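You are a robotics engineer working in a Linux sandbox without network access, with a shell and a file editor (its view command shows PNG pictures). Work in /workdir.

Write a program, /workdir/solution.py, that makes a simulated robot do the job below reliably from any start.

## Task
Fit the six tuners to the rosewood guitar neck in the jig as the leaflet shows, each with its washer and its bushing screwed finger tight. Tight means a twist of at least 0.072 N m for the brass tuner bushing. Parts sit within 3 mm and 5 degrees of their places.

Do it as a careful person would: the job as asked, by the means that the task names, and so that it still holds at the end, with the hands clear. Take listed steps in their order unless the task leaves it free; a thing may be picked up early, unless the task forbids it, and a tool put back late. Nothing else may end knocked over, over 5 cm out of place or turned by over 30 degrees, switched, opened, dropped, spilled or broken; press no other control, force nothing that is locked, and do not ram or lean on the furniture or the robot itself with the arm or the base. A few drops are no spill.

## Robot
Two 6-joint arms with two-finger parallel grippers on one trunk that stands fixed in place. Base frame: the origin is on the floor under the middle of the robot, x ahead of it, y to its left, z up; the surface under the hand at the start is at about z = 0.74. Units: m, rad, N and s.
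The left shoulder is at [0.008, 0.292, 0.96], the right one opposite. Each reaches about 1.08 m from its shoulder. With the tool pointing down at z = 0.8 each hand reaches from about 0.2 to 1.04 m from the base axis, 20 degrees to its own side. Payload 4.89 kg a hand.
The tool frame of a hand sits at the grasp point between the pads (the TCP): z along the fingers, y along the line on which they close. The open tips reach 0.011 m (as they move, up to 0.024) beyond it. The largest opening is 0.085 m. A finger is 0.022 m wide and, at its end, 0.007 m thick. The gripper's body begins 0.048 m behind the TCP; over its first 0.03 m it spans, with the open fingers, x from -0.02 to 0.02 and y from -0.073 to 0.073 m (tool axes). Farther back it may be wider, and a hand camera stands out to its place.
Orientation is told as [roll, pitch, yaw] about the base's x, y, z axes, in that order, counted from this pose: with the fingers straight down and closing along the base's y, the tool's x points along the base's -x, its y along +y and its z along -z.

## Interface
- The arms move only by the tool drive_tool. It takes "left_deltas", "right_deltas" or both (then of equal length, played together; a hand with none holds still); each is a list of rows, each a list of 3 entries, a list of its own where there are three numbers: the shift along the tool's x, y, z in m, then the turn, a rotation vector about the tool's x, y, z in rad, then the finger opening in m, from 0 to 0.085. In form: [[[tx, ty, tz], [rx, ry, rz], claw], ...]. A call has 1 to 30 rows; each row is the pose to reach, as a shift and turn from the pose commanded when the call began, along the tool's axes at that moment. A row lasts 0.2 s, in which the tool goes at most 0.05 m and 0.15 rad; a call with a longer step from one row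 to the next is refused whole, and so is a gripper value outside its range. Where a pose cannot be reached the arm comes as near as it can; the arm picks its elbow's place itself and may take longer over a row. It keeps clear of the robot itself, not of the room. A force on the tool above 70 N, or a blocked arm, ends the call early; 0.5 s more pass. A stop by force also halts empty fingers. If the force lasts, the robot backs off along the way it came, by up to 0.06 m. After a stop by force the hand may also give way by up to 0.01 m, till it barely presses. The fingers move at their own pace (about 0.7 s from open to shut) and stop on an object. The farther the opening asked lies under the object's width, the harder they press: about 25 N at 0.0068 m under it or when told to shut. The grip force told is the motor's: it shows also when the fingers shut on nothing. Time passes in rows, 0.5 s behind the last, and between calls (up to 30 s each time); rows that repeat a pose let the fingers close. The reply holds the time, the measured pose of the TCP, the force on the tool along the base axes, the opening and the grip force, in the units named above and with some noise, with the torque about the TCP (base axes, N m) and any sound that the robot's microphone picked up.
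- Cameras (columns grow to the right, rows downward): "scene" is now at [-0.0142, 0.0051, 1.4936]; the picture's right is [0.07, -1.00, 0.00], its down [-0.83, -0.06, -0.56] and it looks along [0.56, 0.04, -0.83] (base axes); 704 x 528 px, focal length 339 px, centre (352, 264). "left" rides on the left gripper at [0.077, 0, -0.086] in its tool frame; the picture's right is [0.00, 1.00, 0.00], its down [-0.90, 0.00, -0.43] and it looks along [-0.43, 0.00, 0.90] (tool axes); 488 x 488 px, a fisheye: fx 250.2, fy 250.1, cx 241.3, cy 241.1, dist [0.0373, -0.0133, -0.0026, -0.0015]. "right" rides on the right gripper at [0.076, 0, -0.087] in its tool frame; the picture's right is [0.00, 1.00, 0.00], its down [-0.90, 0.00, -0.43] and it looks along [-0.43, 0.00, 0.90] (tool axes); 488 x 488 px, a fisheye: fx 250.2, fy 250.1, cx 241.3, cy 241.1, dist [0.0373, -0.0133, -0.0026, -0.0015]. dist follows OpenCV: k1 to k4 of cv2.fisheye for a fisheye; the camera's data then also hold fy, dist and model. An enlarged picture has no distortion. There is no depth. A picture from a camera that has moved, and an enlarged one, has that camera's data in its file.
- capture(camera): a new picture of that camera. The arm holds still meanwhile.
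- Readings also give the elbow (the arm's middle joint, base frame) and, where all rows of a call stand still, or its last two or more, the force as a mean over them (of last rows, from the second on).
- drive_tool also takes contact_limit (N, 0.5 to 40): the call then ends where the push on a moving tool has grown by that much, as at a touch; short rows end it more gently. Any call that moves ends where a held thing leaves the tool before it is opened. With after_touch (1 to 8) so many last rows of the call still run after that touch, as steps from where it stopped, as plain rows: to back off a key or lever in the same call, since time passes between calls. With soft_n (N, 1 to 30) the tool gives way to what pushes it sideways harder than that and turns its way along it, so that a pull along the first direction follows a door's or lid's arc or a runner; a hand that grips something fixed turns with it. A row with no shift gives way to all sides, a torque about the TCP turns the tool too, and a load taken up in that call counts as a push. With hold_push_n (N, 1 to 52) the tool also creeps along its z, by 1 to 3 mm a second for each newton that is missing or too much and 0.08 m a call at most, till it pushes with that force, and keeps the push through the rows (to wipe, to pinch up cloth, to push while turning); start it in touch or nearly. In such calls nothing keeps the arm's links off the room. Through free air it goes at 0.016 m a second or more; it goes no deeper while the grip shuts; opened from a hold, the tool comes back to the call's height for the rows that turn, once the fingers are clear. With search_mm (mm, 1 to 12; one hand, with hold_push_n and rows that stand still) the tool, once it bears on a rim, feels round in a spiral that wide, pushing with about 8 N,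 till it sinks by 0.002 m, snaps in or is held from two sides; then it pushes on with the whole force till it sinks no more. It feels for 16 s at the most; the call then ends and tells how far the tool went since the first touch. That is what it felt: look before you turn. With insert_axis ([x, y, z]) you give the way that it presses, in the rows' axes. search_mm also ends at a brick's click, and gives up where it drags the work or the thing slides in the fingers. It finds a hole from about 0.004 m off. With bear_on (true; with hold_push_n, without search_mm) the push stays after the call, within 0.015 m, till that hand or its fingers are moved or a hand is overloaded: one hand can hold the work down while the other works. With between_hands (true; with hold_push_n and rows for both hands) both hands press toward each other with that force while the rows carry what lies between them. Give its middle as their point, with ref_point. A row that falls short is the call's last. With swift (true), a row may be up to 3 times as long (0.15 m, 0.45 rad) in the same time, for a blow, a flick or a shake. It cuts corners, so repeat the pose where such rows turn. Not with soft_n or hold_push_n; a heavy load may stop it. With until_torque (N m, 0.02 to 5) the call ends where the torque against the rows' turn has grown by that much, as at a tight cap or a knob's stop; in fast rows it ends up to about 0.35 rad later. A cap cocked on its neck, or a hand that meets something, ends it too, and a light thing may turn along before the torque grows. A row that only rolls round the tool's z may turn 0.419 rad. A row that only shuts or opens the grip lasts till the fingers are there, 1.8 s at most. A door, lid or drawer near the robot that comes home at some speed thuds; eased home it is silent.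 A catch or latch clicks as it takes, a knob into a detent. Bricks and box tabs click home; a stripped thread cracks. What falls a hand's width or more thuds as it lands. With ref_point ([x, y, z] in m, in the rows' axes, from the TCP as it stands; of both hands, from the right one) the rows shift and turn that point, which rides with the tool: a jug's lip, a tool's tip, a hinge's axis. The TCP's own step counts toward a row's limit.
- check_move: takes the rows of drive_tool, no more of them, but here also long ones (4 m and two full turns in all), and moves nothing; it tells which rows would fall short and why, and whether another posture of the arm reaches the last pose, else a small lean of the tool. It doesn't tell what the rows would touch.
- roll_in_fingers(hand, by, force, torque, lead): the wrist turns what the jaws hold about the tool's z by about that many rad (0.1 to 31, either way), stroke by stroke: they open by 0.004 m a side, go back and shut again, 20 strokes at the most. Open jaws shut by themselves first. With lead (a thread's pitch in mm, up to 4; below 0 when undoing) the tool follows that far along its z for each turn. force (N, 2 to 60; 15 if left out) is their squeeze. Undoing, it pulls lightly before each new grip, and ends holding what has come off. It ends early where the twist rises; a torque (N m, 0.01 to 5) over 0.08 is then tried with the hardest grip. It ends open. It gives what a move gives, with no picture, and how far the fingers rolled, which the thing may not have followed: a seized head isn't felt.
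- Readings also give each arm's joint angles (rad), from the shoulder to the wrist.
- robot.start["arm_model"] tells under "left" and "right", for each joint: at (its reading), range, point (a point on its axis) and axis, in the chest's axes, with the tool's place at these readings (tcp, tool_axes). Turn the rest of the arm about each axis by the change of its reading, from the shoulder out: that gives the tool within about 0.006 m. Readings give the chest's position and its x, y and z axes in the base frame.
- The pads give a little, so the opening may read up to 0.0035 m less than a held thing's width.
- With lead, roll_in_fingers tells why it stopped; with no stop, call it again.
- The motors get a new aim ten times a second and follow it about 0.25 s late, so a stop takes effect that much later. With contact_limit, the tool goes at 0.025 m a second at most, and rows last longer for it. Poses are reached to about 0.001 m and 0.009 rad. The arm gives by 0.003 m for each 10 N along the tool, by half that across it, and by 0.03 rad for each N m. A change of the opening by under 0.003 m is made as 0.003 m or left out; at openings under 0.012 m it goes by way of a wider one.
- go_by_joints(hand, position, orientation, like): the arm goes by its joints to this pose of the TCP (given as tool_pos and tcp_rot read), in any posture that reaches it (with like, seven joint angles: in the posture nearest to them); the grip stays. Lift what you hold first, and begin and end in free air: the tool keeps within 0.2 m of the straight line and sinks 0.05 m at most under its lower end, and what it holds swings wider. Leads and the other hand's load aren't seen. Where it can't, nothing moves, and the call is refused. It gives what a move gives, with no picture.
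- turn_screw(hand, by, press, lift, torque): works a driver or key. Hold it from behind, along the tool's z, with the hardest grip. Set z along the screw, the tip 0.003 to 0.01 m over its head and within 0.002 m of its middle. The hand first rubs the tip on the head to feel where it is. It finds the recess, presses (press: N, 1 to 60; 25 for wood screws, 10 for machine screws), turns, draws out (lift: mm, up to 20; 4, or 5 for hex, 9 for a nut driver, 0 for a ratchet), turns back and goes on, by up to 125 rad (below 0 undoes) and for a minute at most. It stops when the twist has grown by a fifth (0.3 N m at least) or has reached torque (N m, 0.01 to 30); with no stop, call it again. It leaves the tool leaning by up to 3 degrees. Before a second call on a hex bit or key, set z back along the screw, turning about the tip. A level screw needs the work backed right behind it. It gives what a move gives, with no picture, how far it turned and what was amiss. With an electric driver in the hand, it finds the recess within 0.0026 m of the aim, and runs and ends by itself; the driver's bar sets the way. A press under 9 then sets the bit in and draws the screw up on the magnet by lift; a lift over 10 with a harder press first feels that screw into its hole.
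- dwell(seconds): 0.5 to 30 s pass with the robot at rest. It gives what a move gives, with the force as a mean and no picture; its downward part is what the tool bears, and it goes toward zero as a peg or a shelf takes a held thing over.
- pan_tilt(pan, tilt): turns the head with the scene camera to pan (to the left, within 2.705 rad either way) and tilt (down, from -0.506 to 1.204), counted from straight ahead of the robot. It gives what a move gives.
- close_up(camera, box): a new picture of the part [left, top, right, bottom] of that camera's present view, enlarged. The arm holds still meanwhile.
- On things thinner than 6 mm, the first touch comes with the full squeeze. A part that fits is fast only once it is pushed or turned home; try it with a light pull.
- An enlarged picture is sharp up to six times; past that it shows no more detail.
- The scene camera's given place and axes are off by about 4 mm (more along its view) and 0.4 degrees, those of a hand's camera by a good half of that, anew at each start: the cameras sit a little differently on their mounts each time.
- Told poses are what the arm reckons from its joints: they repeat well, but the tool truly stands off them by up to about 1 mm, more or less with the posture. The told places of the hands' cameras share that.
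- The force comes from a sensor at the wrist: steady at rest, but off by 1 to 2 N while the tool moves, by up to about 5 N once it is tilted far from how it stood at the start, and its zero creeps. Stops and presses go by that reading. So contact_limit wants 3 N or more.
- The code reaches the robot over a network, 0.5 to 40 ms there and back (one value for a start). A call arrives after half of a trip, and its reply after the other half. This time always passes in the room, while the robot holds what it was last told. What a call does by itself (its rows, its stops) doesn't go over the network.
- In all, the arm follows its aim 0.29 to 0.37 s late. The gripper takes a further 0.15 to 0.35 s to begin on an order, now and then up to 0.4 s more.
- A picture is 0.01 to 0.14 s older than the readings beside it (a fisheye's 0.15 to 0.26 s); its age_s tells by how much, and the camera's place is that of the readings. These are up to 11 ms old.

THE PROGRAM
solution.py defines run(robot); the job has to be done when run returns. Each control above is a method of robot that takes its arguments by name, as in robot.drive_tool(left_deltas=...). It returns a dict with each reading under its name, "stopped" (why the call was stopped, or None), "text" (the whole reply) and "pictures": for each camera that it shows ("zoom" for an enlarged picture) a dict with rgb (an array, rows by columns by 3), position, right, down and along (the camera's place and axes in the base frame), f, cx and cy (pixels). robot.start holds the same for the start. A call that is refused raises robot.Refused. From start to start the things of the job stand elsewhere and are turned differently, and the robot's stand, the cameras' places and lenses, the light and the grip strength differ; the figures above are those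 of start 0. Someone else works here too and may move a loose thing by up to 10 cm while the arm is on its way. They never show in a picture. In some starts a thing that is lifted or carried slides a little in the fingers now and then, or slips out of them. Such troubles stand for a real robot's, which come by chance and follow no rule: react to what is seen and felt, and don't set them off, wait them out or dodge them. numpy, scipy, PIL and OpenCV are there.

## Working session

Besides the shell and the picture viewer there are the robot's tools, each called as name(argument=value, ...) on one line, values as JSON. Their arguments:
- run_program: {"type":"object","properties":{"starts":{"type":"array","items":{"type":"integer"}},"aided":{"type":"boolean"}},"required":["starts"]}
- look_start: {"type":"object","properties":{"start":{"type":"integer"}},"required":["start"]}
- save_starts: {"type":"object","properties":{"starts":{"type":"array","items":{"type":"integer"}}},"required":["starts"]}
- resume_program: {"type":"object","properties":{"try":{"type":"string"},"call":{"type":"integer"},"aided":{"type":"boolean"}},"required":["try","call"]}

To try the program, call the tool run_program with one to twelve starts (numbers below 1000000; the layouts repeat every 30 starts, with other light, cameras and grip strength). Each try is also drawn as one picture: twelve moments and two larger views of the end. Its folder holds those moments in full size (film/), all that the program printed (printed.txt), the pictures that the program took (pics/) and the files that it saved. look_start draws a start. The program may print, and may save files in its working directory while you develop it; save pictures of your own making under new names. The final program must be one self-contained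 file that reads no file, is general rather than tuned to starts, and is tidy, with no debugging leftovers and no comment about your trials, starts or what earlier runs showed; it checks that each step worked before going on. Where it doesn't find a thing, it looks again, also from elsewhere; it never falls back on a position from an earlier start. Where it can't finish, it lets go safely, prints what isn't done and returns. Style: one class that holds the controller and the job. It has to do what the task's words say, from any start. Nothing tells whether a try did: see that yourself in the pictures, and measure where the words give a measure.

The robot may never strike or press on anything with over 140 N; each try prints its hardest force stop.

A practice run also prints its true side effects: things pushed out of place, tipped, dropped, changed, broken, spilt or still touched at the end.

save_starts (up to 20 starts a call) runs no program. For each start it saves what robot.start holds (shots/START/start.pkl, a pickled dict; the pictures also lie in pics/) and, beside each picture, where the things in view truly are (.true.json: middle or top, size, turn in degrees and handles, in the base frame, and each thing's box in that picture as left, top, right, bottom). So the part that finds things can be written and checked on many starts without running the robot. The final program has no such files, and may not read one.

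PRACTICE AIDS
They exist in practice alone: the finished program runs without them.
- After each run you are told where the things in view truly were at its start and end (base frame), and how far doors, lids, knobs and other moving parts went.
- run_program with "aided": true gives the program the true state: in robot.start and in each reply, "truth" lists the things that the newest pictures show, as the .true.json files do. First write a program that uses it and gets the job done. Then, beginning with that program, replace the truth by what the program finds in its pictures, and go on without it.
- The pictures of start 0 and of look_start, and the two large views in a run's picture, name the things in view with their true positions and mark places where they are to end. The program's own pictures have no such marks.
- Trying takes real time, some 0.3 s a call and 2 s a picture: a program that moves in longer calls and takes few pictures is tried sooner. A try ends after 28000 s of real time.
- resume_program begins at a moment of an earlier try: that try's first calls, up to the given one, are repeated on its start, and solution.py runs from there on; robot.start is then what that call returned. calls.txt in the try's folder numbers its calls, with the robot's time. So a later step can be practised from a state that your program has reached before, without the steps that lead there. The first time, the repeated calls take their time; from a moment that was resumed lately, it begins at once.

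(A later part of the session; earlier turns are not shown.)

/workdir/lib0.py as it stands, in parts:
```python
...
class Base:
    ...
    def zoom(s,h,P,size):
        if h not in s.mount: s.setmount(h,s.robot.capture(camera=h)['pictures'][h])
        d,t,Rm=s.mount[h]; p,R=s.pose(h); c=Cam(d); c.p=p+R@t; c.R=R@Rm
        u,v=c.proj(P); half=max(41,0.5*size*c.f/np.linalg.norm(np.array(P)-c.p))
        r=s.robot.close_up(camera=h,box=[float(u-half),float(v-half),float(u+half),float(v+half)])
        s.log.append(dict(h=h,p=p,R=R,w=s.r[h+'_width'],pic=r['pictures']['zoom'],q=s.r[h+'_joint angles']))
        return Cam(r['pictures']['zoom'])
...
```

run_program(starts=[193,197,198,200,202,203,180,181,182,183,184,185], aided=false)

```text
start 193: the program ran to its end; ended at 2542 s after 1621 calls; force stops 0; side effects: none; picture: runs/037_start193/film.png
truly, at the start (base frame, m): rosewood guitar neck middle [0.564, -0.021, 0.783], turned -90.0 degrees; bass side tuner middle [0.301, 0.366, 0.768], turned -81.0 degrees; tuner washer middle [0.344, 0.0, 0.758], turned -90.0 degrees; bass side tuner middle [0.567, 0.327, 0.768], turned -17.0 degrees; tuner washer middle [0.344, -0.044, 0.758], turned -90.0 degrees; bass side tuner middle [0.31, 0.437, 0.768], turned 83.0 degrees; tuner washer middle [0.344, -0.088, 0.758], turned -90.0 degrees; treble side tuner middle [0.554, 0.448, 0.768], turned -19.0 degrees; tuner washer middle [0.344, -0.132, 0.758], turned -90.0 degrees; treble side tuner middle [0.395, 0.386, 0.768], turned -106.0 degrees; tuner washer middle [0.344, -0.176, 0.758], turned -90.0 degrees; treble side tuner middle [0.301, 0.304, 0.768], turned 82.0 degrees; tuner washer middle [0.344, -0.22, 0.758], turned -90.0 degrees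; brass tuner bushing middle [0.262, -0.074, 0.746], turned -93.0 degrees; brass tuner bushing middle [0.281, -0.02, 0.755], turned -82.0 degrees; brass tuner bushing middle [0.303, 0.102, 0.755], turned 112.0 degrees
truly, at the end (base frame, m): rosewood guitar neck middle [0.437, -0.021, 0.792], turned -90.0 degrees; bass side tuner middle [0.401, 0.202, 0.792], turned -93.0 degrees; tuner washer middle [0.413, 0.249, 0.799], turned -34.0 degrees; bass side tuner middle [0.401, 0.246, 0.792], turned -93.0 degrees; tuner washer middle [0.413, 0.205, 0.799], turned -27.0 degrees; bass side tuner middle [0.401, 0.158, 0.792], turned -93.0 degrees; tuner washer middle [0.413, 0.161, 0.799], turned -37.0 degrees; treble side tuner middle [0.474, 0.157, 0.792], turned -93.0 degrees; tuner washer middle [0.461, 0.205, 0.799], turned -33.0 degrees; treble side tuner middle [0.474, 0.245, 0.792], turned -93.0 degrees; tuner washer middle [0.461, 0.161, 0.799], turned -42.0 degrees; treble side tuner middle [0.474, 0.201, 0.792], turned -92.0 degrees; tuner washer middle [0.461, 0.249, 0.799], turned -24.0 degrees; brass tuner bushing middle [0.461, 0.161, 0.798], turned -115.0 degrees; brass tuner bushing middle [0.461, 0.249, 0.798], turned -57.0 degrees; tuner jig middle [0.437, -0.017, 0.769], turned -90.0 degrees
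Setback with tuner 1: the left arm was stopped on its way.
Setback with bushing 3: the left arm was stopped on its way.
Setback with bushing 3: the left arm was stopped on its way.
All six tuners are fitted, each with its washer and its bushing tight.

start 197: the program ran to its end; ended at 2301 s after 1341 calls; force stops 0; side effects: none; picture: runs/037_start197/film.png
truly, at the start (base frame, m): rosewood guitar neck middle [0.614, -0.021, 0.783], turned -90.0 degrees; bass side tuner middle [0.373, 0.354, 0.768], turned 63.0 degrees; tuner washer middle [0.394, 0.0, 0.758], turned -90.0 degrees; bass side tuner middle [0.337, 0.3, 0.768], turned 52.0 degrees; tuner washer middle [0.394, -0.044, 0.758], turned -90.0 degrees; bass side tuner middle [0.467, 0.344, 0.768], turned -5.0 degrees; tuner washer middle [0.394, -0.088, 0.758], turned -90.0 degrees; treble side tuner middle [0.534, 0.437, 0.768], turned -90.0 degrees; tuner washer middle [0.394, -0.132, 0.758], turned -90.0 degrees; treble side tuner middle [0.47, 0.441, 0.768], turned -27.0 degrees; tuner washer middle [0.394, -0.176, 0.758], turned -90.0 degrees; treble side tuner middle [0.594, 0.373, 0.768], turned 129.0 degrees; tuner washer middle [0.394, -0.22, 0.758], turned -90.0 degrees; brass tuner bushing middle [0.357, 0.195, 0.755], turned 129.0 degrees; brass tuner bushing middle [0.393, 0.098, 0.755], turned 31.0 degrees; brass tuner bushing middle [0.31, 0.146, 0.746], turned 172.0 degrees
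truly, at the end (base frame, m): rosewood guitar neck middle [0.487, -0.021, 0.792], turned -90.0 degrees; bass side tuner middle [0.45, 0.158, 0.792], turned -93.0 degrees; tuner washer middle [0.511, 0.161, 0.799], turned -34.0 degrees; bass side tuner middle [0.45, 0.246, 0.792], turned -93.0 degrees; tuner washer middle [0.463, 0.205, 0.799], turned -30.0 degrees; bass side tuner middle [0.45, 0.202, 0.792], turned -92.0 degrees; tuner washer middle [0.463, 0.161, 0.799], turned -44.0 degrees; treble side tuner middle [0.523, 0.201, 0.792], turned -93.0 degrees; tuner washer middle [0.511, 0.205, 0.799], turned -33.0 degrees; treble side tuner middle [0.523, 0.157, 0.792], turned -93.0 degrees; tuner washer middle [0.463, 0.249, 0.799], turned -35.0 degrees; treble side tuner middle [0.523, 0.245, 0.792], turned -93.0 degrees; tuner washer middle [0.511, 0.249, 0.799], turned -14.0 degrees; brass tuner bushing middle [0.463, 0.205, 0.798], turned 50.0 degrees; brass tuner bushing middle [0.463, 0.249, 0.798], turned -42.0 degrees; brass tuner bushing middle [0.511, 0.161, 0.798], turned 173.0 degrees
All six tuners are fitted, each with its washer and its bushing tight.

start 198: the program ran to its end; ended at 2599 s after 1618 calls; force stops 0; side effects: none; picture: runs/037_start198/film.png
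truly, at the start (base frame, m): rosewood guitar neck middle [0.514, -0.021, 0.783], turned -90.0 degrees; bass side tuner middle [0.274, 0.291, 0.768], turned 34.0 degrees; tuner washer middle [0.294, 0.0, 0.758], turned -90.0 degrees; bass side tuner middle [0.251, 0.443, 0.768], turned -146.0 degrees; tuner washer middle [0.294, -0.044, 0.758], turned -90.0 degrees; bass side tuner middle [0.501, 0.399, 0.768], turned -127.0 degrees; tuner washer middle [0.294, -0.088, 0.758], turned -90.0 degrees; treble side tuner middle [0.43, 0.384, 0.768], turned 26.0 degrees; tuner washer middle [0.294, -0.132, 0.758], turned -90.0 degrees; treble side tuner middle [0.258, 0.36, 0.768], turned 13.0 degrees; tuner washer middle [0.294, -0.176, 0.758], turned -90.0 degrees; treble side tuner middle [0.383, 0.352, 0.768], turned 173.0 degrees; tuner washer middle [0.294, -0.22, 0.758], turned -90.0 degrees; brass tuner bushing middle [0.265, 0.143, 0.755], turned -143.0 degrees; brass tuner bushing middle [0.259, 0.218, 0.755], turned -162.0 degrees; brass tuner bushing middle [0.214, 0.129, 0.747], turned 170.0 degrees
truly, at the end (base frame, m): rosewood guitar neck middle [0.387, -0.021, 0.792], turned -90.0 degrees; bass side tuner middle [0.351, 0.202, 0.792], turned -92.0 degrees; tuner washer middle [0.363, 0.161, 0.799], turned -42.0 degrees; bass side tuner middle [0.35, 0.158, 0.792], turned -92.0 degrees; tuner washer middle [0.363, 0.205, 0.799], turned -33.0 degrees; bass side tuner middle [0.35, 0.246, 0.792], turned -93.0 degrees; tuner washer middle [0.363, 0.249, 0.799], turned -32.0 degrees; treble side tuner middle [0.423, 0.157, 0.792], turned -92.0 degrees; tuner washer middle [0.411, 0.205, 0.799], turned -24.0 degrees; treble side tuner middle [0.423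, 0.245, 0.792], turned -93.0 degrees; tuner washer middle [0.411, 0.161, 0.799], turned -40.0 degrees; treble side tuner middle [0.423, 0.201, 0.792], turned -93.0 degrees; tuner washer middle [0.411, 0.249, 0.799], turned -25.0 degrees; brass tuner bushing middle [0.363, 0.205, 0.798], turned 54.0 degrees; brass tuner bushing middle [0.363, 0.249, 0.798], turned 43.0 degrees; brass tuner bushing middle [0.411, 0.249, 0.798], turned 17.0 degrees
Setback with bushing 6: no loose bushing is to be seen.
Setback with bushing 6: the tilted bushing has moved.
All six tuners are fitted, each with its washer and its bushing tight.

start 200: the program ran to its end; ended at 2326 s after 1494 calls; force stops 0; side effects: none; picture: runs/037_start200/film.png
truly, at the start (base frame, m): rosewood guitar neck middle [0.514, -0.021, 0.783], turned -90.0 degrees; bass side tuner middle [0.515, 0.382, 0.768], turned 14.0 degrees; tuner washer middle [0.294, 0.0, 0.758], turned -90.0 degrees; bass side tuner middle [0.278, 0.407, 0.768], turned 140.0 degrees; tuner washer middle [0.294, -0.044, 0.758], turned -90.0 degrees; bass side tuner middle [0.254, 0.345, 0.768], turned 97.0 degrees; tuner washer middle [0.294, -0.088, 0.758], turned -90.0 degrees; treble side tuner middle [0.379, 0.375, 0.768], turned 144.0 degrees; tuner washer middle [0.294, -0.132, 0.758], turned -90.0 degrees; treble side tuner middle [0.366, 0.446, 0.768], turned -30.0 degrees; tuner washer middle [0.294, -0.176, 0.758], turned -90.0 degrees; treble side tuner middle [0.313, 0.339, 0.768], turned 32.0 degrees; tuner washer middle [0.294, -0.22, 0.758], turned -90.0 degrees; brass tuner bushing middle [0.254, 0.228, 0.755], turned -170.0 degrees; brass tuner bushing middle [0.215, -0.046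, 0.745], turned 173.0 degrees; brass tuner bushing middle [0.206, -0.109, 0.746], turned 151.0 degrees
truly, at the end (base frame, m): rosewood guitar neck middle [0.387, -0.021, 0.792], turned -90.0 degrees; bass side tuner middle [0.35, 0.246, 0.792], turned -93.0 degrees; tuner washer middle [0.363, 0.205, 0.799], turned -40.0 degrees; bass side tuner middle [0.35, 0.158, 0.792], turned -92.0 degrees; tuner washer middle [0.363, 0.161, 0.799], turned -42.0 degrees; bass side tuner middle [0.35, 0.202, 0.792], turned -93.0 degrees; tuner washer middle [0.363, 0.249, 0.799], turned -26.0 degrees; treble side tuner middle [0.423, 0.157, 0.792], turned -93.0 degrees; tuner washer middle [0.411, 0.205, 0.799], turned -32.0 degrees; treble side tuner middle [0.423, 0.201, 0.792], turned -93.0 degrees; tuner washer middle [0.411, 0.161, 0.799], turned -35.0 degrees; treble side tuner middle [0.423, 0.245, 0.792], turned -92.0 degrees; tuner washer middle [0.411, 0.249, 0.799], turned -26.0 degrees; brass tuner bushing middle [0.363, 0.249, 0.798], turned -55.0 degrees; brass tuner bushing middle [0.363, 0.161, 0.798], turned 120.0 degrees; brass tuner bushing middle [0.363, 0.205, 0.798], turned -82.0 degrees
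All six tuners are fitted, each with its washer and its bushing tight.

start 202: the program ran to its end; ended at 2300 s after 1487 calls; force stops 0; side effects: none; picture: runs/037_start202/film.png
truly, at the start (base frame, m): rosewood guitar neck middle [0.514, -0.071, 0.783], turned -90.0 degrees; bass side tuner middle [0.416, 0.292, 0.768], turned -23.0 degrees; tuner washer middle [0.294, -0.05, 0.758], turned -90.0 degrees; bass side tuner middle [0.249, 0.339, 0.768], turned -113.0 degrees; tuner washer middle [0.294, -0.094, 0.758], turned -90.0 degrees; bass side tuner middle [0.479, 0.303, 0.768], turned -107.0 degrees; tuner washer middle [0.294, -0.138, 0.758], turned -90.0 degrees; treble side tuner middle [0.539, 0.29, 0.768], turned 0.0 degrees; tuner washer middle [0.294, -0.182, 0.758], turned -90.0 degrees; treble side tuner middle [0.258, 0.393, 0.768], turned -50.0 degrees; tuner washer middle [0.294, -0.226, 0.758], turned -90.0 degrees; treble side tuner middle [0.395, 0.361, 0.768], turned 12.0 degrees; tuner washer middle [0.294, -0.27, 0.758], turned -90.0 degrees; brass tuner bushing middle [0.257, -0.006, 0.755], turned 79.0 degrees; brass tuner bushing middle [0.278, 0.084, 0.755], turned -9.0 degrees; brass tuner bushing middle [0.235, -0.164, 0.755], turned 68.0 degrees
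truly, at the end (base frame, m): rosewood guitar neck middle [0.388, -0.071, 0.792], turned -90.0 degrees; bass side tuner middle [0.351, 0.108, 0.792], turned -92.0 degrees; tuner washer middle [0.411, 0.199, 0.799], turned -35.0 degrees; bass side tuner middle [0.351, 0.152, 0.792], turned -92.0 degrees; tuner washer middle [0.363, 0.111, 0.799], turned -46.0 degrees; bass side tuner middle [0.351, 0.196, 0.792], turned -93.0 degrees; tuner washer middle [0.411, 0.155, 0.799], turned -38.0 degrees; treble side tuner middle [0.424, 0.107, 0.792], turned -93.0 degrees; tuner washer middle [0.411, 0.111, 0.799], turned -47.0 degrees; treble side tuner middle [0.424, 0.195, 0.792], turned -92.0 degrees; tuner washer middle [0.363, 0.199, 0.799], turned -36.0 degrees; treble side tuner middle [0.424, 0.151, 0.792], turned -93.0 degrees; tuner washer middle [0.363, 0.155, 0.799], turned -47.0 degrees; brass tuner bushing middle [0.411, 0.111, 0.798], turned 41.0 degrees; brass tuner bushing middle [0.411, 0.155, 0.798], turned 50.0 degrees; brass tuner bushing middle [0.363, 0.155, 0.798], turned 120.0 degrees
All six tuners are fitted, each with its washer and its bushing tight.

start 203: the program ran to its end; ended at 2292 s after 1393 calls; force stops 0; side effects: none; picture: runs/037_start203/film.png
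truly, at the start (base frame, m): rosewood guitar neck middle [0.614, -0.021, 0.783], turned -90.0 degrees; bass side tuner middle [0.365, 0.309, 0.768], turned 121.0 degrees; tuner washer middle [0.394, 0.0, 0.758], turned -90.0 degrees; bass side tuner middle [0.598, 0.33, 0.768], turned 170.0 degrees; tuner washer middle [0.394, -0.044, 0.758], turned -90.0 degrees; bass side tuner middle [0.511, 0.434, 0.768], turned 87.0 degrees; tuner washer middle [0.394, -0.088, 0.758], turned -90.0 degrees; treble side tuner middle [0.338, 0.379, 0.768], turned -151.0 degrees; tuner washer middle [0.394, -0.132, 0.758], turned -90.0 degrees; treble side tuner middle [0.586, 0.422, 0.768], turned -72.0 degrees; tuner washer middle [0.394, -0.176, 0.758], turned -90.0 degrees; treble side tuner middle [0.471, 0.336, 0.768], turned 123.0 degrees; tuner washer middle [0.394, -0.22, 0.758], turned -90.0 degrees; brass tuner bushing middle [0.387, 0.206, 0.755], turned -72.0 degrees; brass tuner bushing middle [0.371, 0.096, 0.755], turned -93.0 degrees; brass tuner bushing middle [0.349, -0.088, 0.756], turned -90.0 degrees
truly, at the end (base frame, m): rosewood guitar neck middle [0.487, -0.021, 0.792], turned -90.0 degrees; bass side tuner middle [0.451, 0.158, 0.792], turned -93.0 degrees; tuner washer middle [0.463, 0.249, 0.799], turned -25.0 degrees; bass side tuner middle [0.451, 0.246, 0.792], turned -92.0 degrees; tuner washer middle [0.463, 0.161, 0.799], turned -35.0 degrees; bass side tuner middle [0.451, 0.202, 0.792], turned -93.0 degrees; tuner washer middle [0.463, 0.205, 0.799], turned -30.0 degrees; treble side tuner middle [0.524, 0.245, 0.792], turned -92.0 degrees; tuner washer middle [0.511, 0.205, 0.799], turned -18.0 degrees; treble side tuner middle [0.524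, 0.201, 0.792], turned -93.0 degrees; tuner washer middle [0.511, 0.161, 0.799], turned -47.0 degrees; treble side tuner middle [0.524, 0.157, 0.792], turned -92.0 degrees; tuner washer middle [0.511, 0.249, 0.799], turned -24.0 degrees; brass tuner bushing middle [0.511, 0.205, 0.798], turned -51.0 degrees; brass tuner bushing middle [0.463, 0.249, 0.798], turned 47.0 degrees; brass tuner bushing middle [0.463, 0.205, 0.798], turned 50.0 degrees
All six tuners are fitted, each with its washer and its bushing tight.

start 180: the program ran to its end; ended at 2346 s after 1453 calls; force stops 0; side effects: none; picture: runs/037_start180/film.png
truly, at the start (base frame, m): rosewood guitar neck middle [0.614, -0.071, 0.783], turned -90.0 degrees; bass side tuner middle [0.599, 0.339, 0.768], turned -39.0 degrees; tuner washer middle [0.394, -0.05, 0.758], turned -90.0 degrees; bass side tuner middle [0.4, 0.372, 0.768], turned -179.0 degrees; tuner washer middle [0.394, -0.094, 0.758], turned -90.0 degrees; bass side tuner middle [0.408, 0.252, 0.768], turned 21.0 degrees; tuner washer middle [0.394, -0.138, 0.758], turned -90.0 degrees; treble side tuner middle [0.346, 0.239, 0.768], turned -103.0 degrees; tuner washer middle [0.394, -0.182, 0.758], turned -90.0 degrees; treble side tuner middle [0.346, 0.345, 0.768], turned 105.0 degrees; tuner washer middle [0.394, -0.226, 0.758], turned -90.0 degrees; treble side tuner middle [0.347, 0.396, 0.768], turned -92.0 degrees; tuner washer middle [0.394, -0.27, 0.758], turned -90.0 degrees; brass tuner bushing middle [0.394, 0.18, 0.755], turned 171.0 degrees; brass tuner bushing middle [0.421, -0.08, 0.755], turned 1.0 degrees; brass tuner bushing middle [0.372, 0.068, 0.755], turned -153.0 degrees
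truly, at the end (base frame, m): rosewood guitar neck middle [0.487, -0.071, 0.792], turned -90.0 degrees; bass side tuner middle [0.451, 0.196, 0.792], turned -93.0 degrees; tuner washer middle [0.511, 0.111, 0.799], turned -43.0 degrees; bass side tuner middle [0.451, 0.152, 0.792], turned -93.0 degrees; tuner washer middle [0.463, 0.199, 0.799], turned -29.0 degrees; bass side tuner middle [0.451, 0.108, 0.792], turned -93.0 degrees; tuner washer middle [0.463, 0.111, 0.799], turned -39.0 degrees; treble side tuner middle [0.524, 0.195, 0.792], turned -93.0 degrees; tuner washer middle [0.511, 0.155, 0.799], turned -38.0 degrees; treble side tuner middle [0.523, 0.108, 0.792], turned -92.0 degrees; tuner washer middle [0.463, 0.155, 0.799], turned -35.0 degrees; treble side tuner middle [0.524, 0.151, 0.792], turned -93.0 degrees; tuner washer middle [0.512, 0.199, 0.799], turned -24.0 degrees; brass tuner bushing middle [0.511, 0.155, 0.798], turned 118.0 degrees; brass tuner bushing middle [0.463, 0.111, 0.798], turned -60.0 degrees; brass tuner bushing middle [0.463, 0.199, 0.798], turned 44.0 degrees
Setback with tuner 4: the left arm was stopped on its way.
All six tuners are fitted, each with its washer and its bushing tight.

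start 181: the program ran to its end; ended at 2752 s after 1882 calls; force stops 0; side effects: none; picture: runs/037_start181/film.png
truly, at the start (base frame, m): rosewood guitar neck middle [0.514, -0.071, 0.783], turned -90.0 degrees; bass side tuner middle [0.418, 0.326, 0.768], turned 113.0 degrees; tuner washer middle [0.294, -0.05, 0.758], turned -90.0 degrees; bass side tuner middle [0.357, 0.279, 0.768], turned 32.0 degrees; tuner washer middle [0.294, -0.094, 0.758], turned -90.0 degrees; bass side tuner middle [0.281, 0.263, 0.768], turned -88.0 degrees; tuner washer middle [0.294, -0.138, 0.758], turned -90.0 degrees; treble side tuner middle [0.233, 0.393, 0.768], turned 92.0 degrees; tuner washer middle [0.294, -0.182, 0.758], turned -90.0 degrees; treble side tuner middle [0.252, 0.343, 0.768], turned 70.0 degrees; tuner washer middle [0.294, -0.226, 0.758], turned -90.0 degrees; treble side tuner middle [0.493, 0.374, 0.768], turned -178.0 degrees; tuner washer middle [0.294, -0.27, 0.758], turned -90.0 degrees; brass tuner bushing middle [0.251, 0.123, 0.755], turned -130.0 degrees; brass tuner bushing middle [0.274, 0.16, 0.755], turned -83.0 degrees; brass tuner bushing middle [0.258, 0.084, 0.755], turned -80.0 degrees
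truly, at the end (base frame, m): rosewood guitar neck middle [0.387, -0.071, 0.792], turned -90.0 degrees; bass side tuner middle [0.351, 0.196, 0.792], turned -93.0 degrees; tuner washer middle [0.411, 0.199, 0.799], turned -32.0 degrees; bass side tuner middle [0.351, 0.152, 0.792], turned -93.0 degrees; tuner washer middle [0.411, 0.155, 0.799], turned -96.0 degrees; bass side tuner middle [0.351, 0.108, 0.792], turned -93.0 degrees; tuner washer middle [0.411, 0.111, 0.799], turned -42.0 degrees; treble side tuner middle [0.423, 0.195, 0.792], turned -93.0 degrees; tuner washer middle [0.363, 0.199, 0.799], turned -45.0 degrees; treble side tuner middle [0.423, 0.107, 0.792], turned -93.0 degrees; tuner washer middle [0.363, 0.111, 0.799], turned -43.0 degrees; treble side tuner middle [0.424, 0.151, 0.792], turned -93.0 degrees; tuner washer middle [0.363, 0.155, 0.799], turned -49.0 degrees; brass tuner bushing middle [0.411, 0.155, 0.798], turned 68.0 degrees; brass tuner bushing middle [0.363, 0.155, 0.798], turned -67.0 degrees; brass tuner bushing middle [0.363, 0.199, 0.798], turned 113.0 degrees
Setback with tuner 5: the left arm was stopped on its way.
Setback with tuner 5: the fingers do not hold the part.
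Setback with bushing 3: the left arm was stopped on its way.
Setback with bushing 6: the left arm was stopped on its way.
All six tuners are fitted, each with its washer and its bushing tight.

start 182: the program ran to its end; ended at 2493 s after 1602 calls; force stops 0; side effects: none; picture: runs/037_start182/film.png
truly, at the start (base frame, m): rosewood guitar neck middle [0.814, -0.021, 0.783], turned -90.0 degrees; bass side tuner middle [0.533, 0.289, 0.768], turned 145.0 degrees; tuner washer middle [0.594, 0.0, 0.758], turned -90.0 degrees; bass side tuner middle [0.545, 0.434, 0.768], turned -46.0 degrees; tuner washer middle [0.594, -0.044, 0.758], turned -90.0 degrees; bass side tuner middle [0.609, 0.319, 0.768], turned 29.0 degrees; tuner washer middle [0.594, -0.088, 0.758], turned -90.0 degrees; treble side tuner middle [0.674, 0.444, 0.768], turned 81.0 degrees; tuner washer middle [0.594, -0.132, 0.758], turned -90.0 degrees; treble side tuner middle [0.83, 0.33, 0.768], turned 37.0 degrees; tuner washer middle [0.594, -0.176, 0.758], turned -90.0 degrees; treble side tuner middle [0.828, 0.429, 0.768], turned -158.0 degrees; tuner washer middle [0.594, -0.22, 0.758], turned -90.0 degrees; brass tuner bushing middle [0.611, 0.266, 0.755], turned -32.0 degrees; brass tuner bushing middle [0.522, 0.138, 0.755], turned -157.0 degrees; brass tuner bushing middle [0.53, 0.049, 0.755], turned -9.0 degrees
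truly, at the end (base frame, m): rosewood guitar neck middle [0.687, -0.021, 0.792], turned -90.0 degrees; bass side tuner middle [0.651, 0.246, 0.792], turned -93.0 degrees; tuner washer middle [0.663, 0.205, 0.799], turned 157.0 degrees; bass side tuner middle [0.65, 0.202, 0.792], turned -93.0 degrees; tuner washer middle [0.663, 0.161, 0.799], turned 141.0 degrees; bass side tuner middle [0.651, 0.158, 0.792], turned -93.0 degrees; tuner washer middle [0.711, 0.161, 0.799], turned -58.0 degrees; treble side tuner middle [0.723, 0.157, 0.792], turned -93.0 degrees; tuner washer middle [0.711, 0.249, 0.799], turned -21.0 degrees; treble side tuner middle [0.723, 0.201, 0.792], turned -93.0 degrees; tuner washer middle [0.711, 0.206, 0.799], turned -23.0 degrees; treble side tuner middle [0.724, 0.245, 0.792], turned -93.0 degrees; tuner washer middle [0.663, 0.249, 0.799], turned -20.0 degrees; brass tuner bushing middle [0.663, 0.205, 0.798], turned 52.0 degrees; brass tuner bushing middle [0.663, 0.249, 0.798], turned 46.0 degrees; brass tuner bushing middle [0.663, 0.161, 0.798], turned -60.0 degrees
Setback with tuner 5: the left arm was stopped on its way.
Setback with tuner 6: the left arm was stopped on its way.
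Setback with bushing 6: the left arm was stopped on its way.
All six tuners are fitted, each with its washer and its bushing tight.

start 183: the program ran to its end; ended at 2354 s after 1460 calls; force stops 0; side effects: none; picture: runs/037_start183/film.png
truly, at the start (base frame, m): rosewood guitar neck middle [0.564, -0.021, 0.783], turned -90.0 degrees; bass side tuner middle [0.352, 0.414, 0.768], turned -166.0 degrees; tuner washer middle [0.344, 0.0, 0.758], turned -90.0 degrees; bass side tuner middle [0.576, 0.327, 0.768], turned 110.0 degrees; tuner washer middle [0.344, -0.044, 0.758], turned -90.0 degrees; bass side tuner middle [0.285, 0.373, 0.768], turned -25.0 degrees; tuner washer middle [0.344, -0.088, 0.758], turned -90.0 degrees; treble side tuner middle [0.497, 0.389, 0.768], turned -140.0 degrees; tuner washer middle [0.344, -0.132, 0.758], turned -90.0 degrees; treble side tuner middle [0.343, 0.309, 0.768], turned 140.0 degrees; tuner washer middle [0.344, -0.176, 0.758], turned -90.0 degrees; treble side tuner middle [0.412, 0.341, 0.768], turned -164.0 degrees; tuner washer middle [0.344, -0.22, 0.758], turned -90.0 degrees; brass tuner bushing middle [0.281, -0.092, 0.755], turned 125.0 degrees; brass tuner bushing middle [0.292, 0.196, 0.755], turned 119.0 degrees; brass tuner bushing middle [0.297, 0.073, 0.755], turned 42.0 degrees
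truly, at the end (base frame, m): rosewood guitar neck middle [0.438, -0.021, 0.792], turned -90.0 degrees; bass side tuner middle [0.401, 0.202, 0.792], turned -93.0 degrees; tuner washer middle [0.413, 0.204, 0.799], turned -33.0 degrees; bass side tuner middle [0.401, 0.246, 0.792], turned -93.0 degrees; tuner washer middle [0.413, 0.161, 0.799], turned -39.0 degrees; bass side tuner middle [0.401, 0.158, 0.792], turned -93.0 degrees; tuner washer middle [0.413, 0.248, 0.799], turned -27.0 degrees; treble side tuner middle [0.474, 0.157, 0.792], turned -93.0 degrees; tuner washer middle [0.461, 0.205, 0.799], turned -41.0 degrees; treble side tuner middle [0.474, 0.245, 0.792], turned -93.0 degrees; tuner washer middle [0.461, 0.161, 0.799], turned -42.0 degrees; treble side tuner middle [0.474, 0.201, 0.792], turned -93.0 degrees; tuner washer middle [0.462, 0.249, 0.799], turned -38.0 degrees; brass tuner bushing middle [0.413, 0.205, 0.798], turned 45.0 degrees; brass tuner bushing middle [0.461, 0.161, 0.798], turned 127.0 degrees; brass tuner bushing middle [0.413, 0.249, 0.798], turned 40.0 degrees
All six tuners are fitted, each with its washer and its bushing tight.

start 184: the program ran to its end; ended at 2445 s after 1578 calls; force stops 0; side effects: none; picture: runs/037_start184/film.png
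truly, at the start (base frame, m): rosewood guitar neck middle [0.514, -0.071, 0.783], turned -90.0 degrees; bass side tuner middle [0.525, 0.294, 0.768], turned -8.0 degrees; tuner washer middle [0.294, -0.05, 0.758], turned -90.0 degrees; bass side tuner middle [0.387, 0.394, 0.768], turned 177.0 degrees; tuner washer middle [0.294, -0.094, 0.758], turned -90.0 degrees; bass side tuner middle [0.289, 0.253, 0.768], turned 160.0 degrees; tuner washer middle [0.294, -0.138, 0.758], turned -90.0 degrees; treble side tuner middle [0.434, 0.387, 0.768], turned -90.0 degrees; tuner washer middle [0.294, -0.182, 0.758], turned -90.0 degrees; treble side tuner middle [0.421, 0.31, 0.768], turned -23.0 degrees; tuner washer middle [0.294, -0.226, 0.758], turned -90.0 degrees; treble side tuner middle [0.237, 0.373, 0.768], turned 106.0 degrees; tuner washer middle [0.294, -0.27, 0.758], turned -90.0 degrees; brass tuner bushing middle [0.206, -0.185, 0.747], turned 172.0 degrees; brass tuner bushing middle [0.235, -0.016, 0.755], turned -97.0 degrees; brass tuner bushing middle [0.254, 0.025, 0.755], turned 26.0 degrees
truly, at the end (base frame, m): rosewood guitar neck middle [0.387, -0.071, 0.792], turned -90.0 degrees; bass side tuner middle [0.351, 0.196, 0.792], turned -92.0 degrees; tuner washer middle [0.411, 0.199, 0.799], turned -33.0 degrees; bass side tuner middle [0.351, 0.152, 0.792], turned -92.0 degrees; tuner washer middle [0.363, 0.111, 0.799], turned -48.0 degrees; bass side tuner middle [0.351, 0.108, 0.792], turned -92.0 degrees; tuner washer middle [0.411, 0.111, 0.799], turned -36.0 degrees; treble side tuner middle [0.424, 0.151, 0.792], turned -93.0 degrees; tuner washer middle [0.363, 0.155, 0.799], turned -41.0 degrees; treble side tuner middle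 [0.424, 0.107, 0.792], turned -93.0 degrees; tuner washer middle [0.363, 0.199, 0.799], turned -40.0 degrees; treble side tuner middle [0.424, 0.195, 0.792], turned -93.0 degrees; tuner washer middle [0.411, 0.155, 0.799], turned -40.0 degrees; brass tuner bushing middle [0.411, 0.111, 0.798], turned -81.0 degrees; brass tuner bushing middle [0.363, 0.111, 0.798], turned -70.0 degrees; brass tuner bushing middle [0.411, 0.155, 0.798], turned 121.0 degrees
Setback with bushing 3: the upended bushing has moved.
All six tuners are fitted, each with its washer and its bushing tight.

start 185: the program ran to its end; ended at 2397 s after 1443 calls; force stops 0; side effects: none; picture: runs/037_start185/film.png
truly, at the start (base frame, m): rosewood guitar neck middle [0.514, -0.021, 0.783], turned -90.0 degrees; bass side tuner middle [0.374, 0.404, 0.768], turned 157.0 degrees; tuner washer middle [0.294, 0.0, 0.758], turned -90.0 degrees; bass side tuner middle [0.28, 0.318, 0.768], turned 173.0 degrees; tuner washer middle [0.294, -0.044, 0.758], turned -90.0 degrees; bass side tuner middle [0.33, 0.453, 0.768], turned 178.0 degrees; tuner washer middle [0.294, -0.088, 0.758], turned -90.0 degrees; treble side tuner middle [0.391, 0.352, 0.768], turned 103.0 degrees; tuner washer middle [0.294, -0.132, 0.758], turned -90.0 degrees; treble side tuner middle [0.457, 0.332, 0.768], turned 148.0 degrees; tuner washer middle [0.294, -0.176, 0.758], turned -90.0 degrees; treble side tuner middle [0.509, 0.409, 0.768], turned 97.0 degrees; tuner washer middle [0.294, -0.22, 0.758], turned -90.0 degrees; brass tuner bushing middle [0.232, 0.092, 0.755], turned 38.0 degrees; brass tuner bushing middle [0.29, 0.08, 0.755], turned 99.0 degrees; brass tuner bushing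 middle [0.286, 0.188, 0.755], turned -153.0 degrees
truly, at the end (base frame, m): rosewood guitar neck middle [0.388, -0.021, 0.792], turned -90.0 degrees; bass side tuner middle [0.351, 0.158, 0.792], turned -93.0 degrees; bass side tuner middle [0.351, 0.202, 0.792], turned -93.0 degrees; bass side tuner middle [0.351, 0.246, 0.792], turned -93.0 degrees; treble side tuner middle [0.424, 0.157, 0.792], turned -93.0 degrees; treble side tuner middle [0.424, 0.245, 0.792], turned -93.0 degrees; treble side tuner middle [0.424, 0.201, 0.792], turned -92.0 degrees; tuner washer middle [0.411, 0.249, 0.799], turned -18.0 degrees; brass tuner bushing middle [0.411, 0.249, 0.798], turned -54.0 degrees; tuner jig middle [0.387, -0.017, 0.769], turned -90.0 degrees; green parts board middle [0.392, 0.04, 0.757], turned -90.0 degrees; tuner leaflet middle [0.724, -0.028, 0.873], turned -93.0 degrees
All six tuners are fitted, each with its washer and its bushing tight.
```

View /workdir/runs/037_start185/film.png

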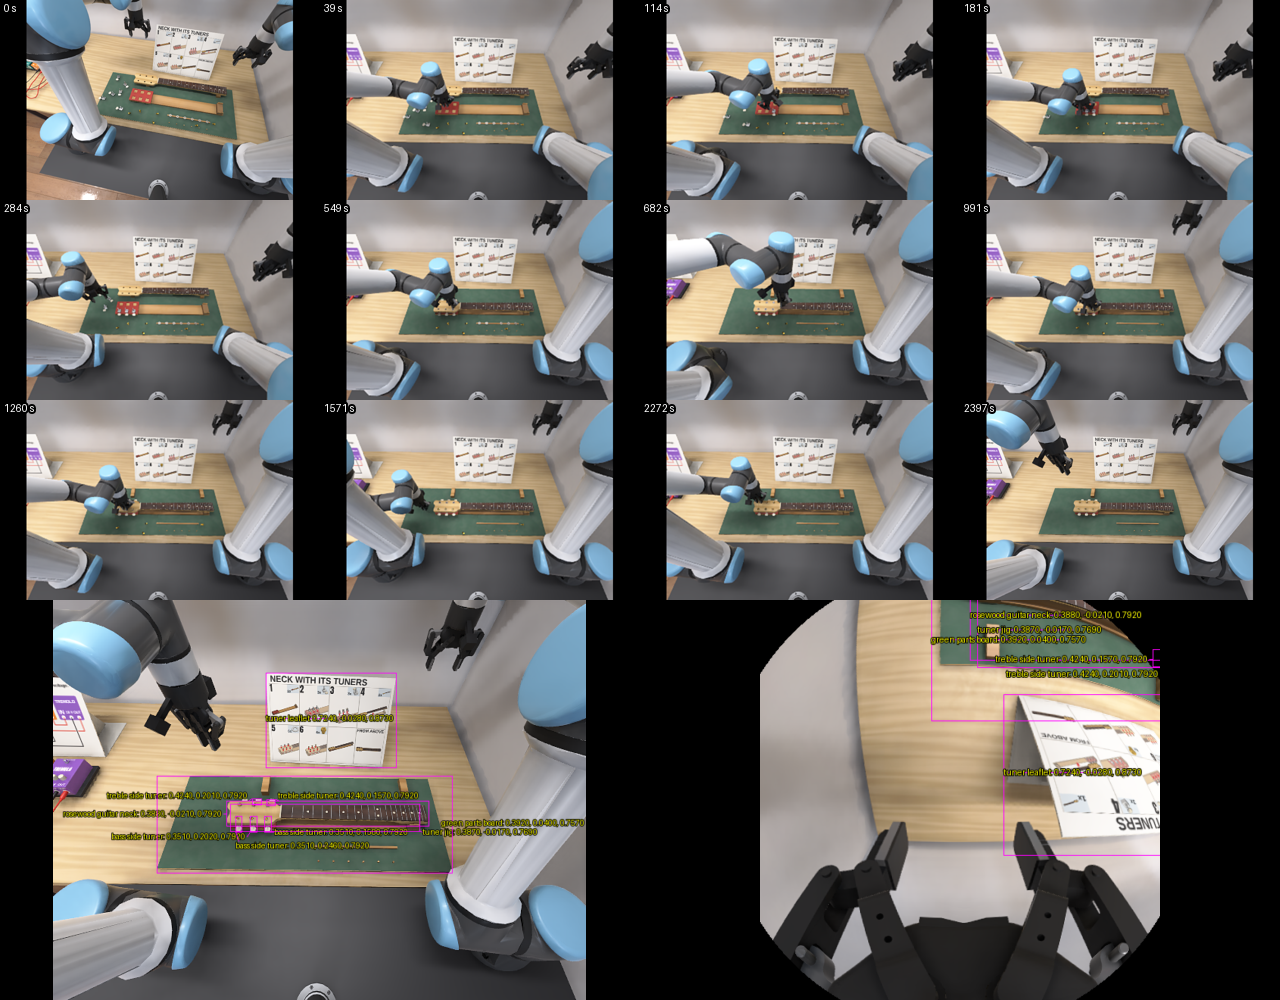

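```bash
cd /workdir; ls runs/037_start185 runs/037_start185/film; ls runs/037_start185/pics | wc -l; ls runs/037_start185/pics | tail -8; cat runs/037_start185/printed.txt; df -h . | tail -1
```

```text
runs/037_start185:
calls.txt
film
film.png
pics
printed.txt
solution.py

runs/037_start185/film:
00_0s.png
01_39s.png
02_114s.png
03_181s.png
04_284s.png
05_549s.png
06_682s.png
07_991s.png
08_1260s.png
09_1571s.png
10_2272s.png
11_2397s.png
342
945_zoom.json
945_zoom.png
969_zoom.json
969_zoom.png
975_zoom.json
975_zoom.png
979_zoom.json
979_zoom.png
All six tuners are fitted, each with its washer and its bushing tight.
/dev/vda        252G   13G   69G  16% /
```

```bash
cd /workdir && cat > endviews.py <<'EOF'
import sys,glob,re,json,cv2,numpy as np
run=int(sys.argv[1]); out=[]
for d in sorted(glob.glob(f'runs/{run:03d}_start*')):
    f=sorted(glob.glob(d+'/film/*.png'))[-1]; im=cv2.imread(f)
    # the mat: biggest green patch
    b,g,r=[im[...,k].astype(float)+5 for k in range(3)]
    m=((np.log(r/g)<-0.12)&(np.log(b/g)<0.0)).astype(np.uint8)
    m=cv2.morphologyEx(m,cv2.MORPH_CLOSE,np.ones((9,9),np.uint8))
    n,l,s,_=cv2.connectedComponentsWithStats(m); k=1+s[1:,4].argmax(); x,y,w,h=s[k,:4]
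    c=im[max(y-12,0):y+h+16,max(x-10,0):x+w+10]
    c=cv2.resize(c,(640,int(640*c.shape[0]/c.shape[1])),interpolation=cv2.INTER_CUBIC)
    t=np.zeros((260,640,3),np.uint8); t[:min(260,c.shape[0])]=c[:260]
    cv2.putText(t,d.split('start')[1],(4,18),0,0.6,(0,0,255),2); out.append(t)
out+=[out[0]*0]*(-len(out)%3)
cv2.imwrite('v/a.png',np.vstack([np.hstack(out[i:i+3]) for i in range(0,len(out),3)]))
EOF
python3 endviews.py 37
```

```text
(no output)
```

View /workdir/v/a.png

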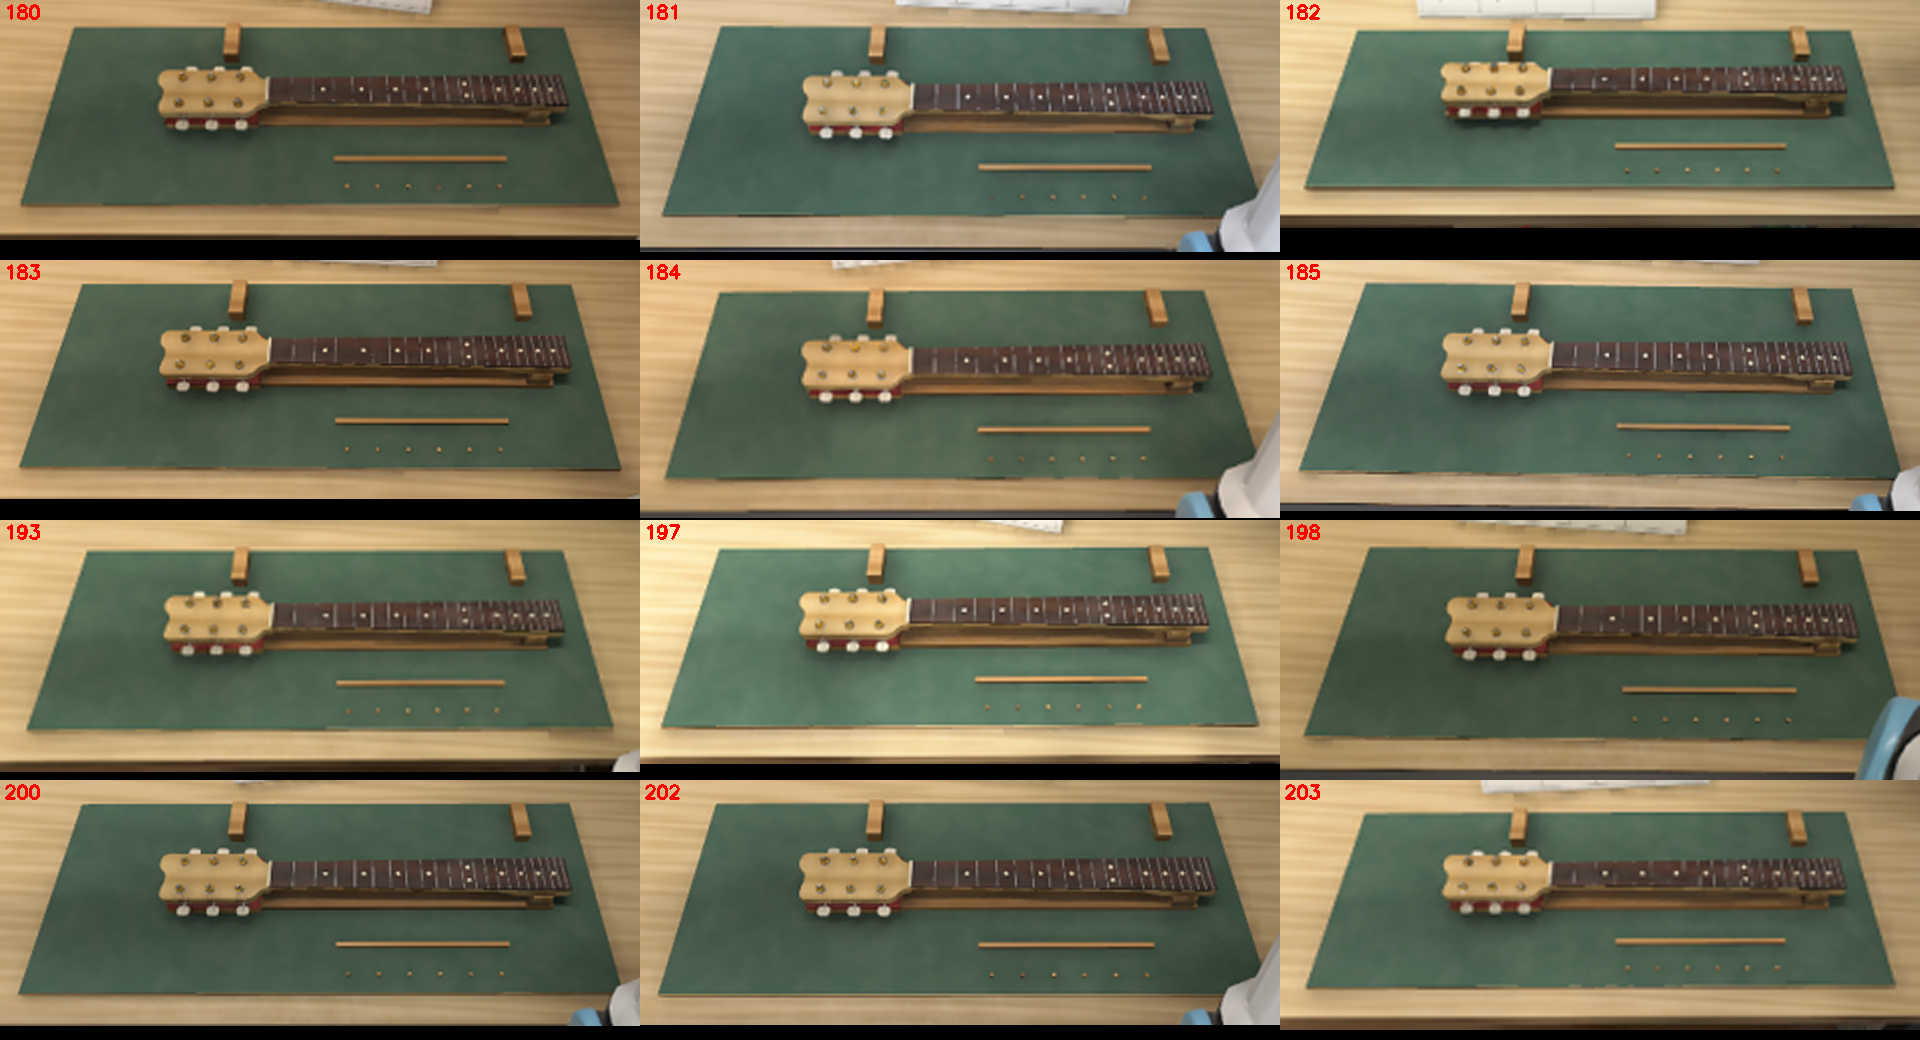

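```bash
cd /workdir && ls; ls runs | head -20; ls runs/001*/pics 2>/dev/null | head -30; ls v | head -40
```

```text
build.py
cal1.py
cal2.py
cal3.py
dev.py
devtail.py
dm.py
dv.py
e.py
ed.py
endviews.py
ev.sh
final_a.py
leant.py
lib0.py
lint.py
m.py
mont.py
mount0.npy
picks.py
pics
runs
shots
slips.py
solution.py
src
src_ctx4
src_ctx5
src_ctx6
src_ctx8
start0
strip.py
summ.py
t.py
t2.py
t3.py
t4.py
tr.sh
v
x.py
x_033.py
x_flat031.py
003_start0
004_start0
005_start0
006_start0
007_start0
007_start1
007_start10
007_start11
007_start2
007_start3
007_start4
007_start5
007_start6
007_start7
007_start8
007_start9
008_start0
009_start0
009_start1
009_start2
a.png
b.png
b1.png
br.pkl
c11.png
c20.png
t3.pkl
```

```bash
cd /workdir && ls runs/003_start0/pics runs/004_start0/pics runs/005_start0/pics pics | head -80
```

```text
pics:

runs/003_start0/pics:
000_left.json
000_left.png
000_right.json
000_right.png
000_scene.json
000_scene.png
003_scene.json
003_scene.png
004_zoom.json
004_zoom.png
005_zoom.json
005_zoom.png
006_zoom.json
006_zoom.png
007_zoom.json
007_zoom.png
008_zoom.json
008_zoom.png
009_zoom.json
009_zoom.png
010_zoom.json
010_zoom.png
011_zoom.json
011_zoom.png
012_zoom.json
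012_zoom.png

runs/004_start0/pics:
000_left.json
000_left.png
000_right.json
000_right.png
000_scene.json
000_scene.png
003_zoom.json
003_zoom.png
005_zoom.json
005_zoom.png
009_zoom.json
009_zoom.png
011_zoom.json
011_zoom.png
015_zoom.json
015_zoom.png
017_zoom.json
017_zoom.png
018_left.json
018_left.png
021_zoom.json
021_zoom.png
023_zoom.json
023_zoom.png
025_zoom.json
025_zoom.png
026_left.json
026_left.png
028_zoom.json
028_zoom.png
031_zoom.json
031_zoom.png
033_zoom.json
033_zoom.png
035_zoom.json
035_zoom.png
036_zoom.json
036_zoom.png

runs/005_start0/pics:
000_left.json
000_left.png
000_right.json
000_right.png
000_scene.json
000_scene.png
```

```bash
cd /workdir && python3 - <<'EOF'
import cv2,glob,numpy as np
fs=sorted(glob.glob('runs/003_start0/pics/*zoom.png'))
ims=[cv2.resize(cv2.imread(f),(600,450)) for f in fs]
ims+=[ims[0]*0]*(-len(ims)%3)
cv2.imwrite('v/a.png',np.vstack([np.hstack(ims[i:i+3]) for i in range(0,len(ims),3)]))
EOF
```

```text
(no output)
```

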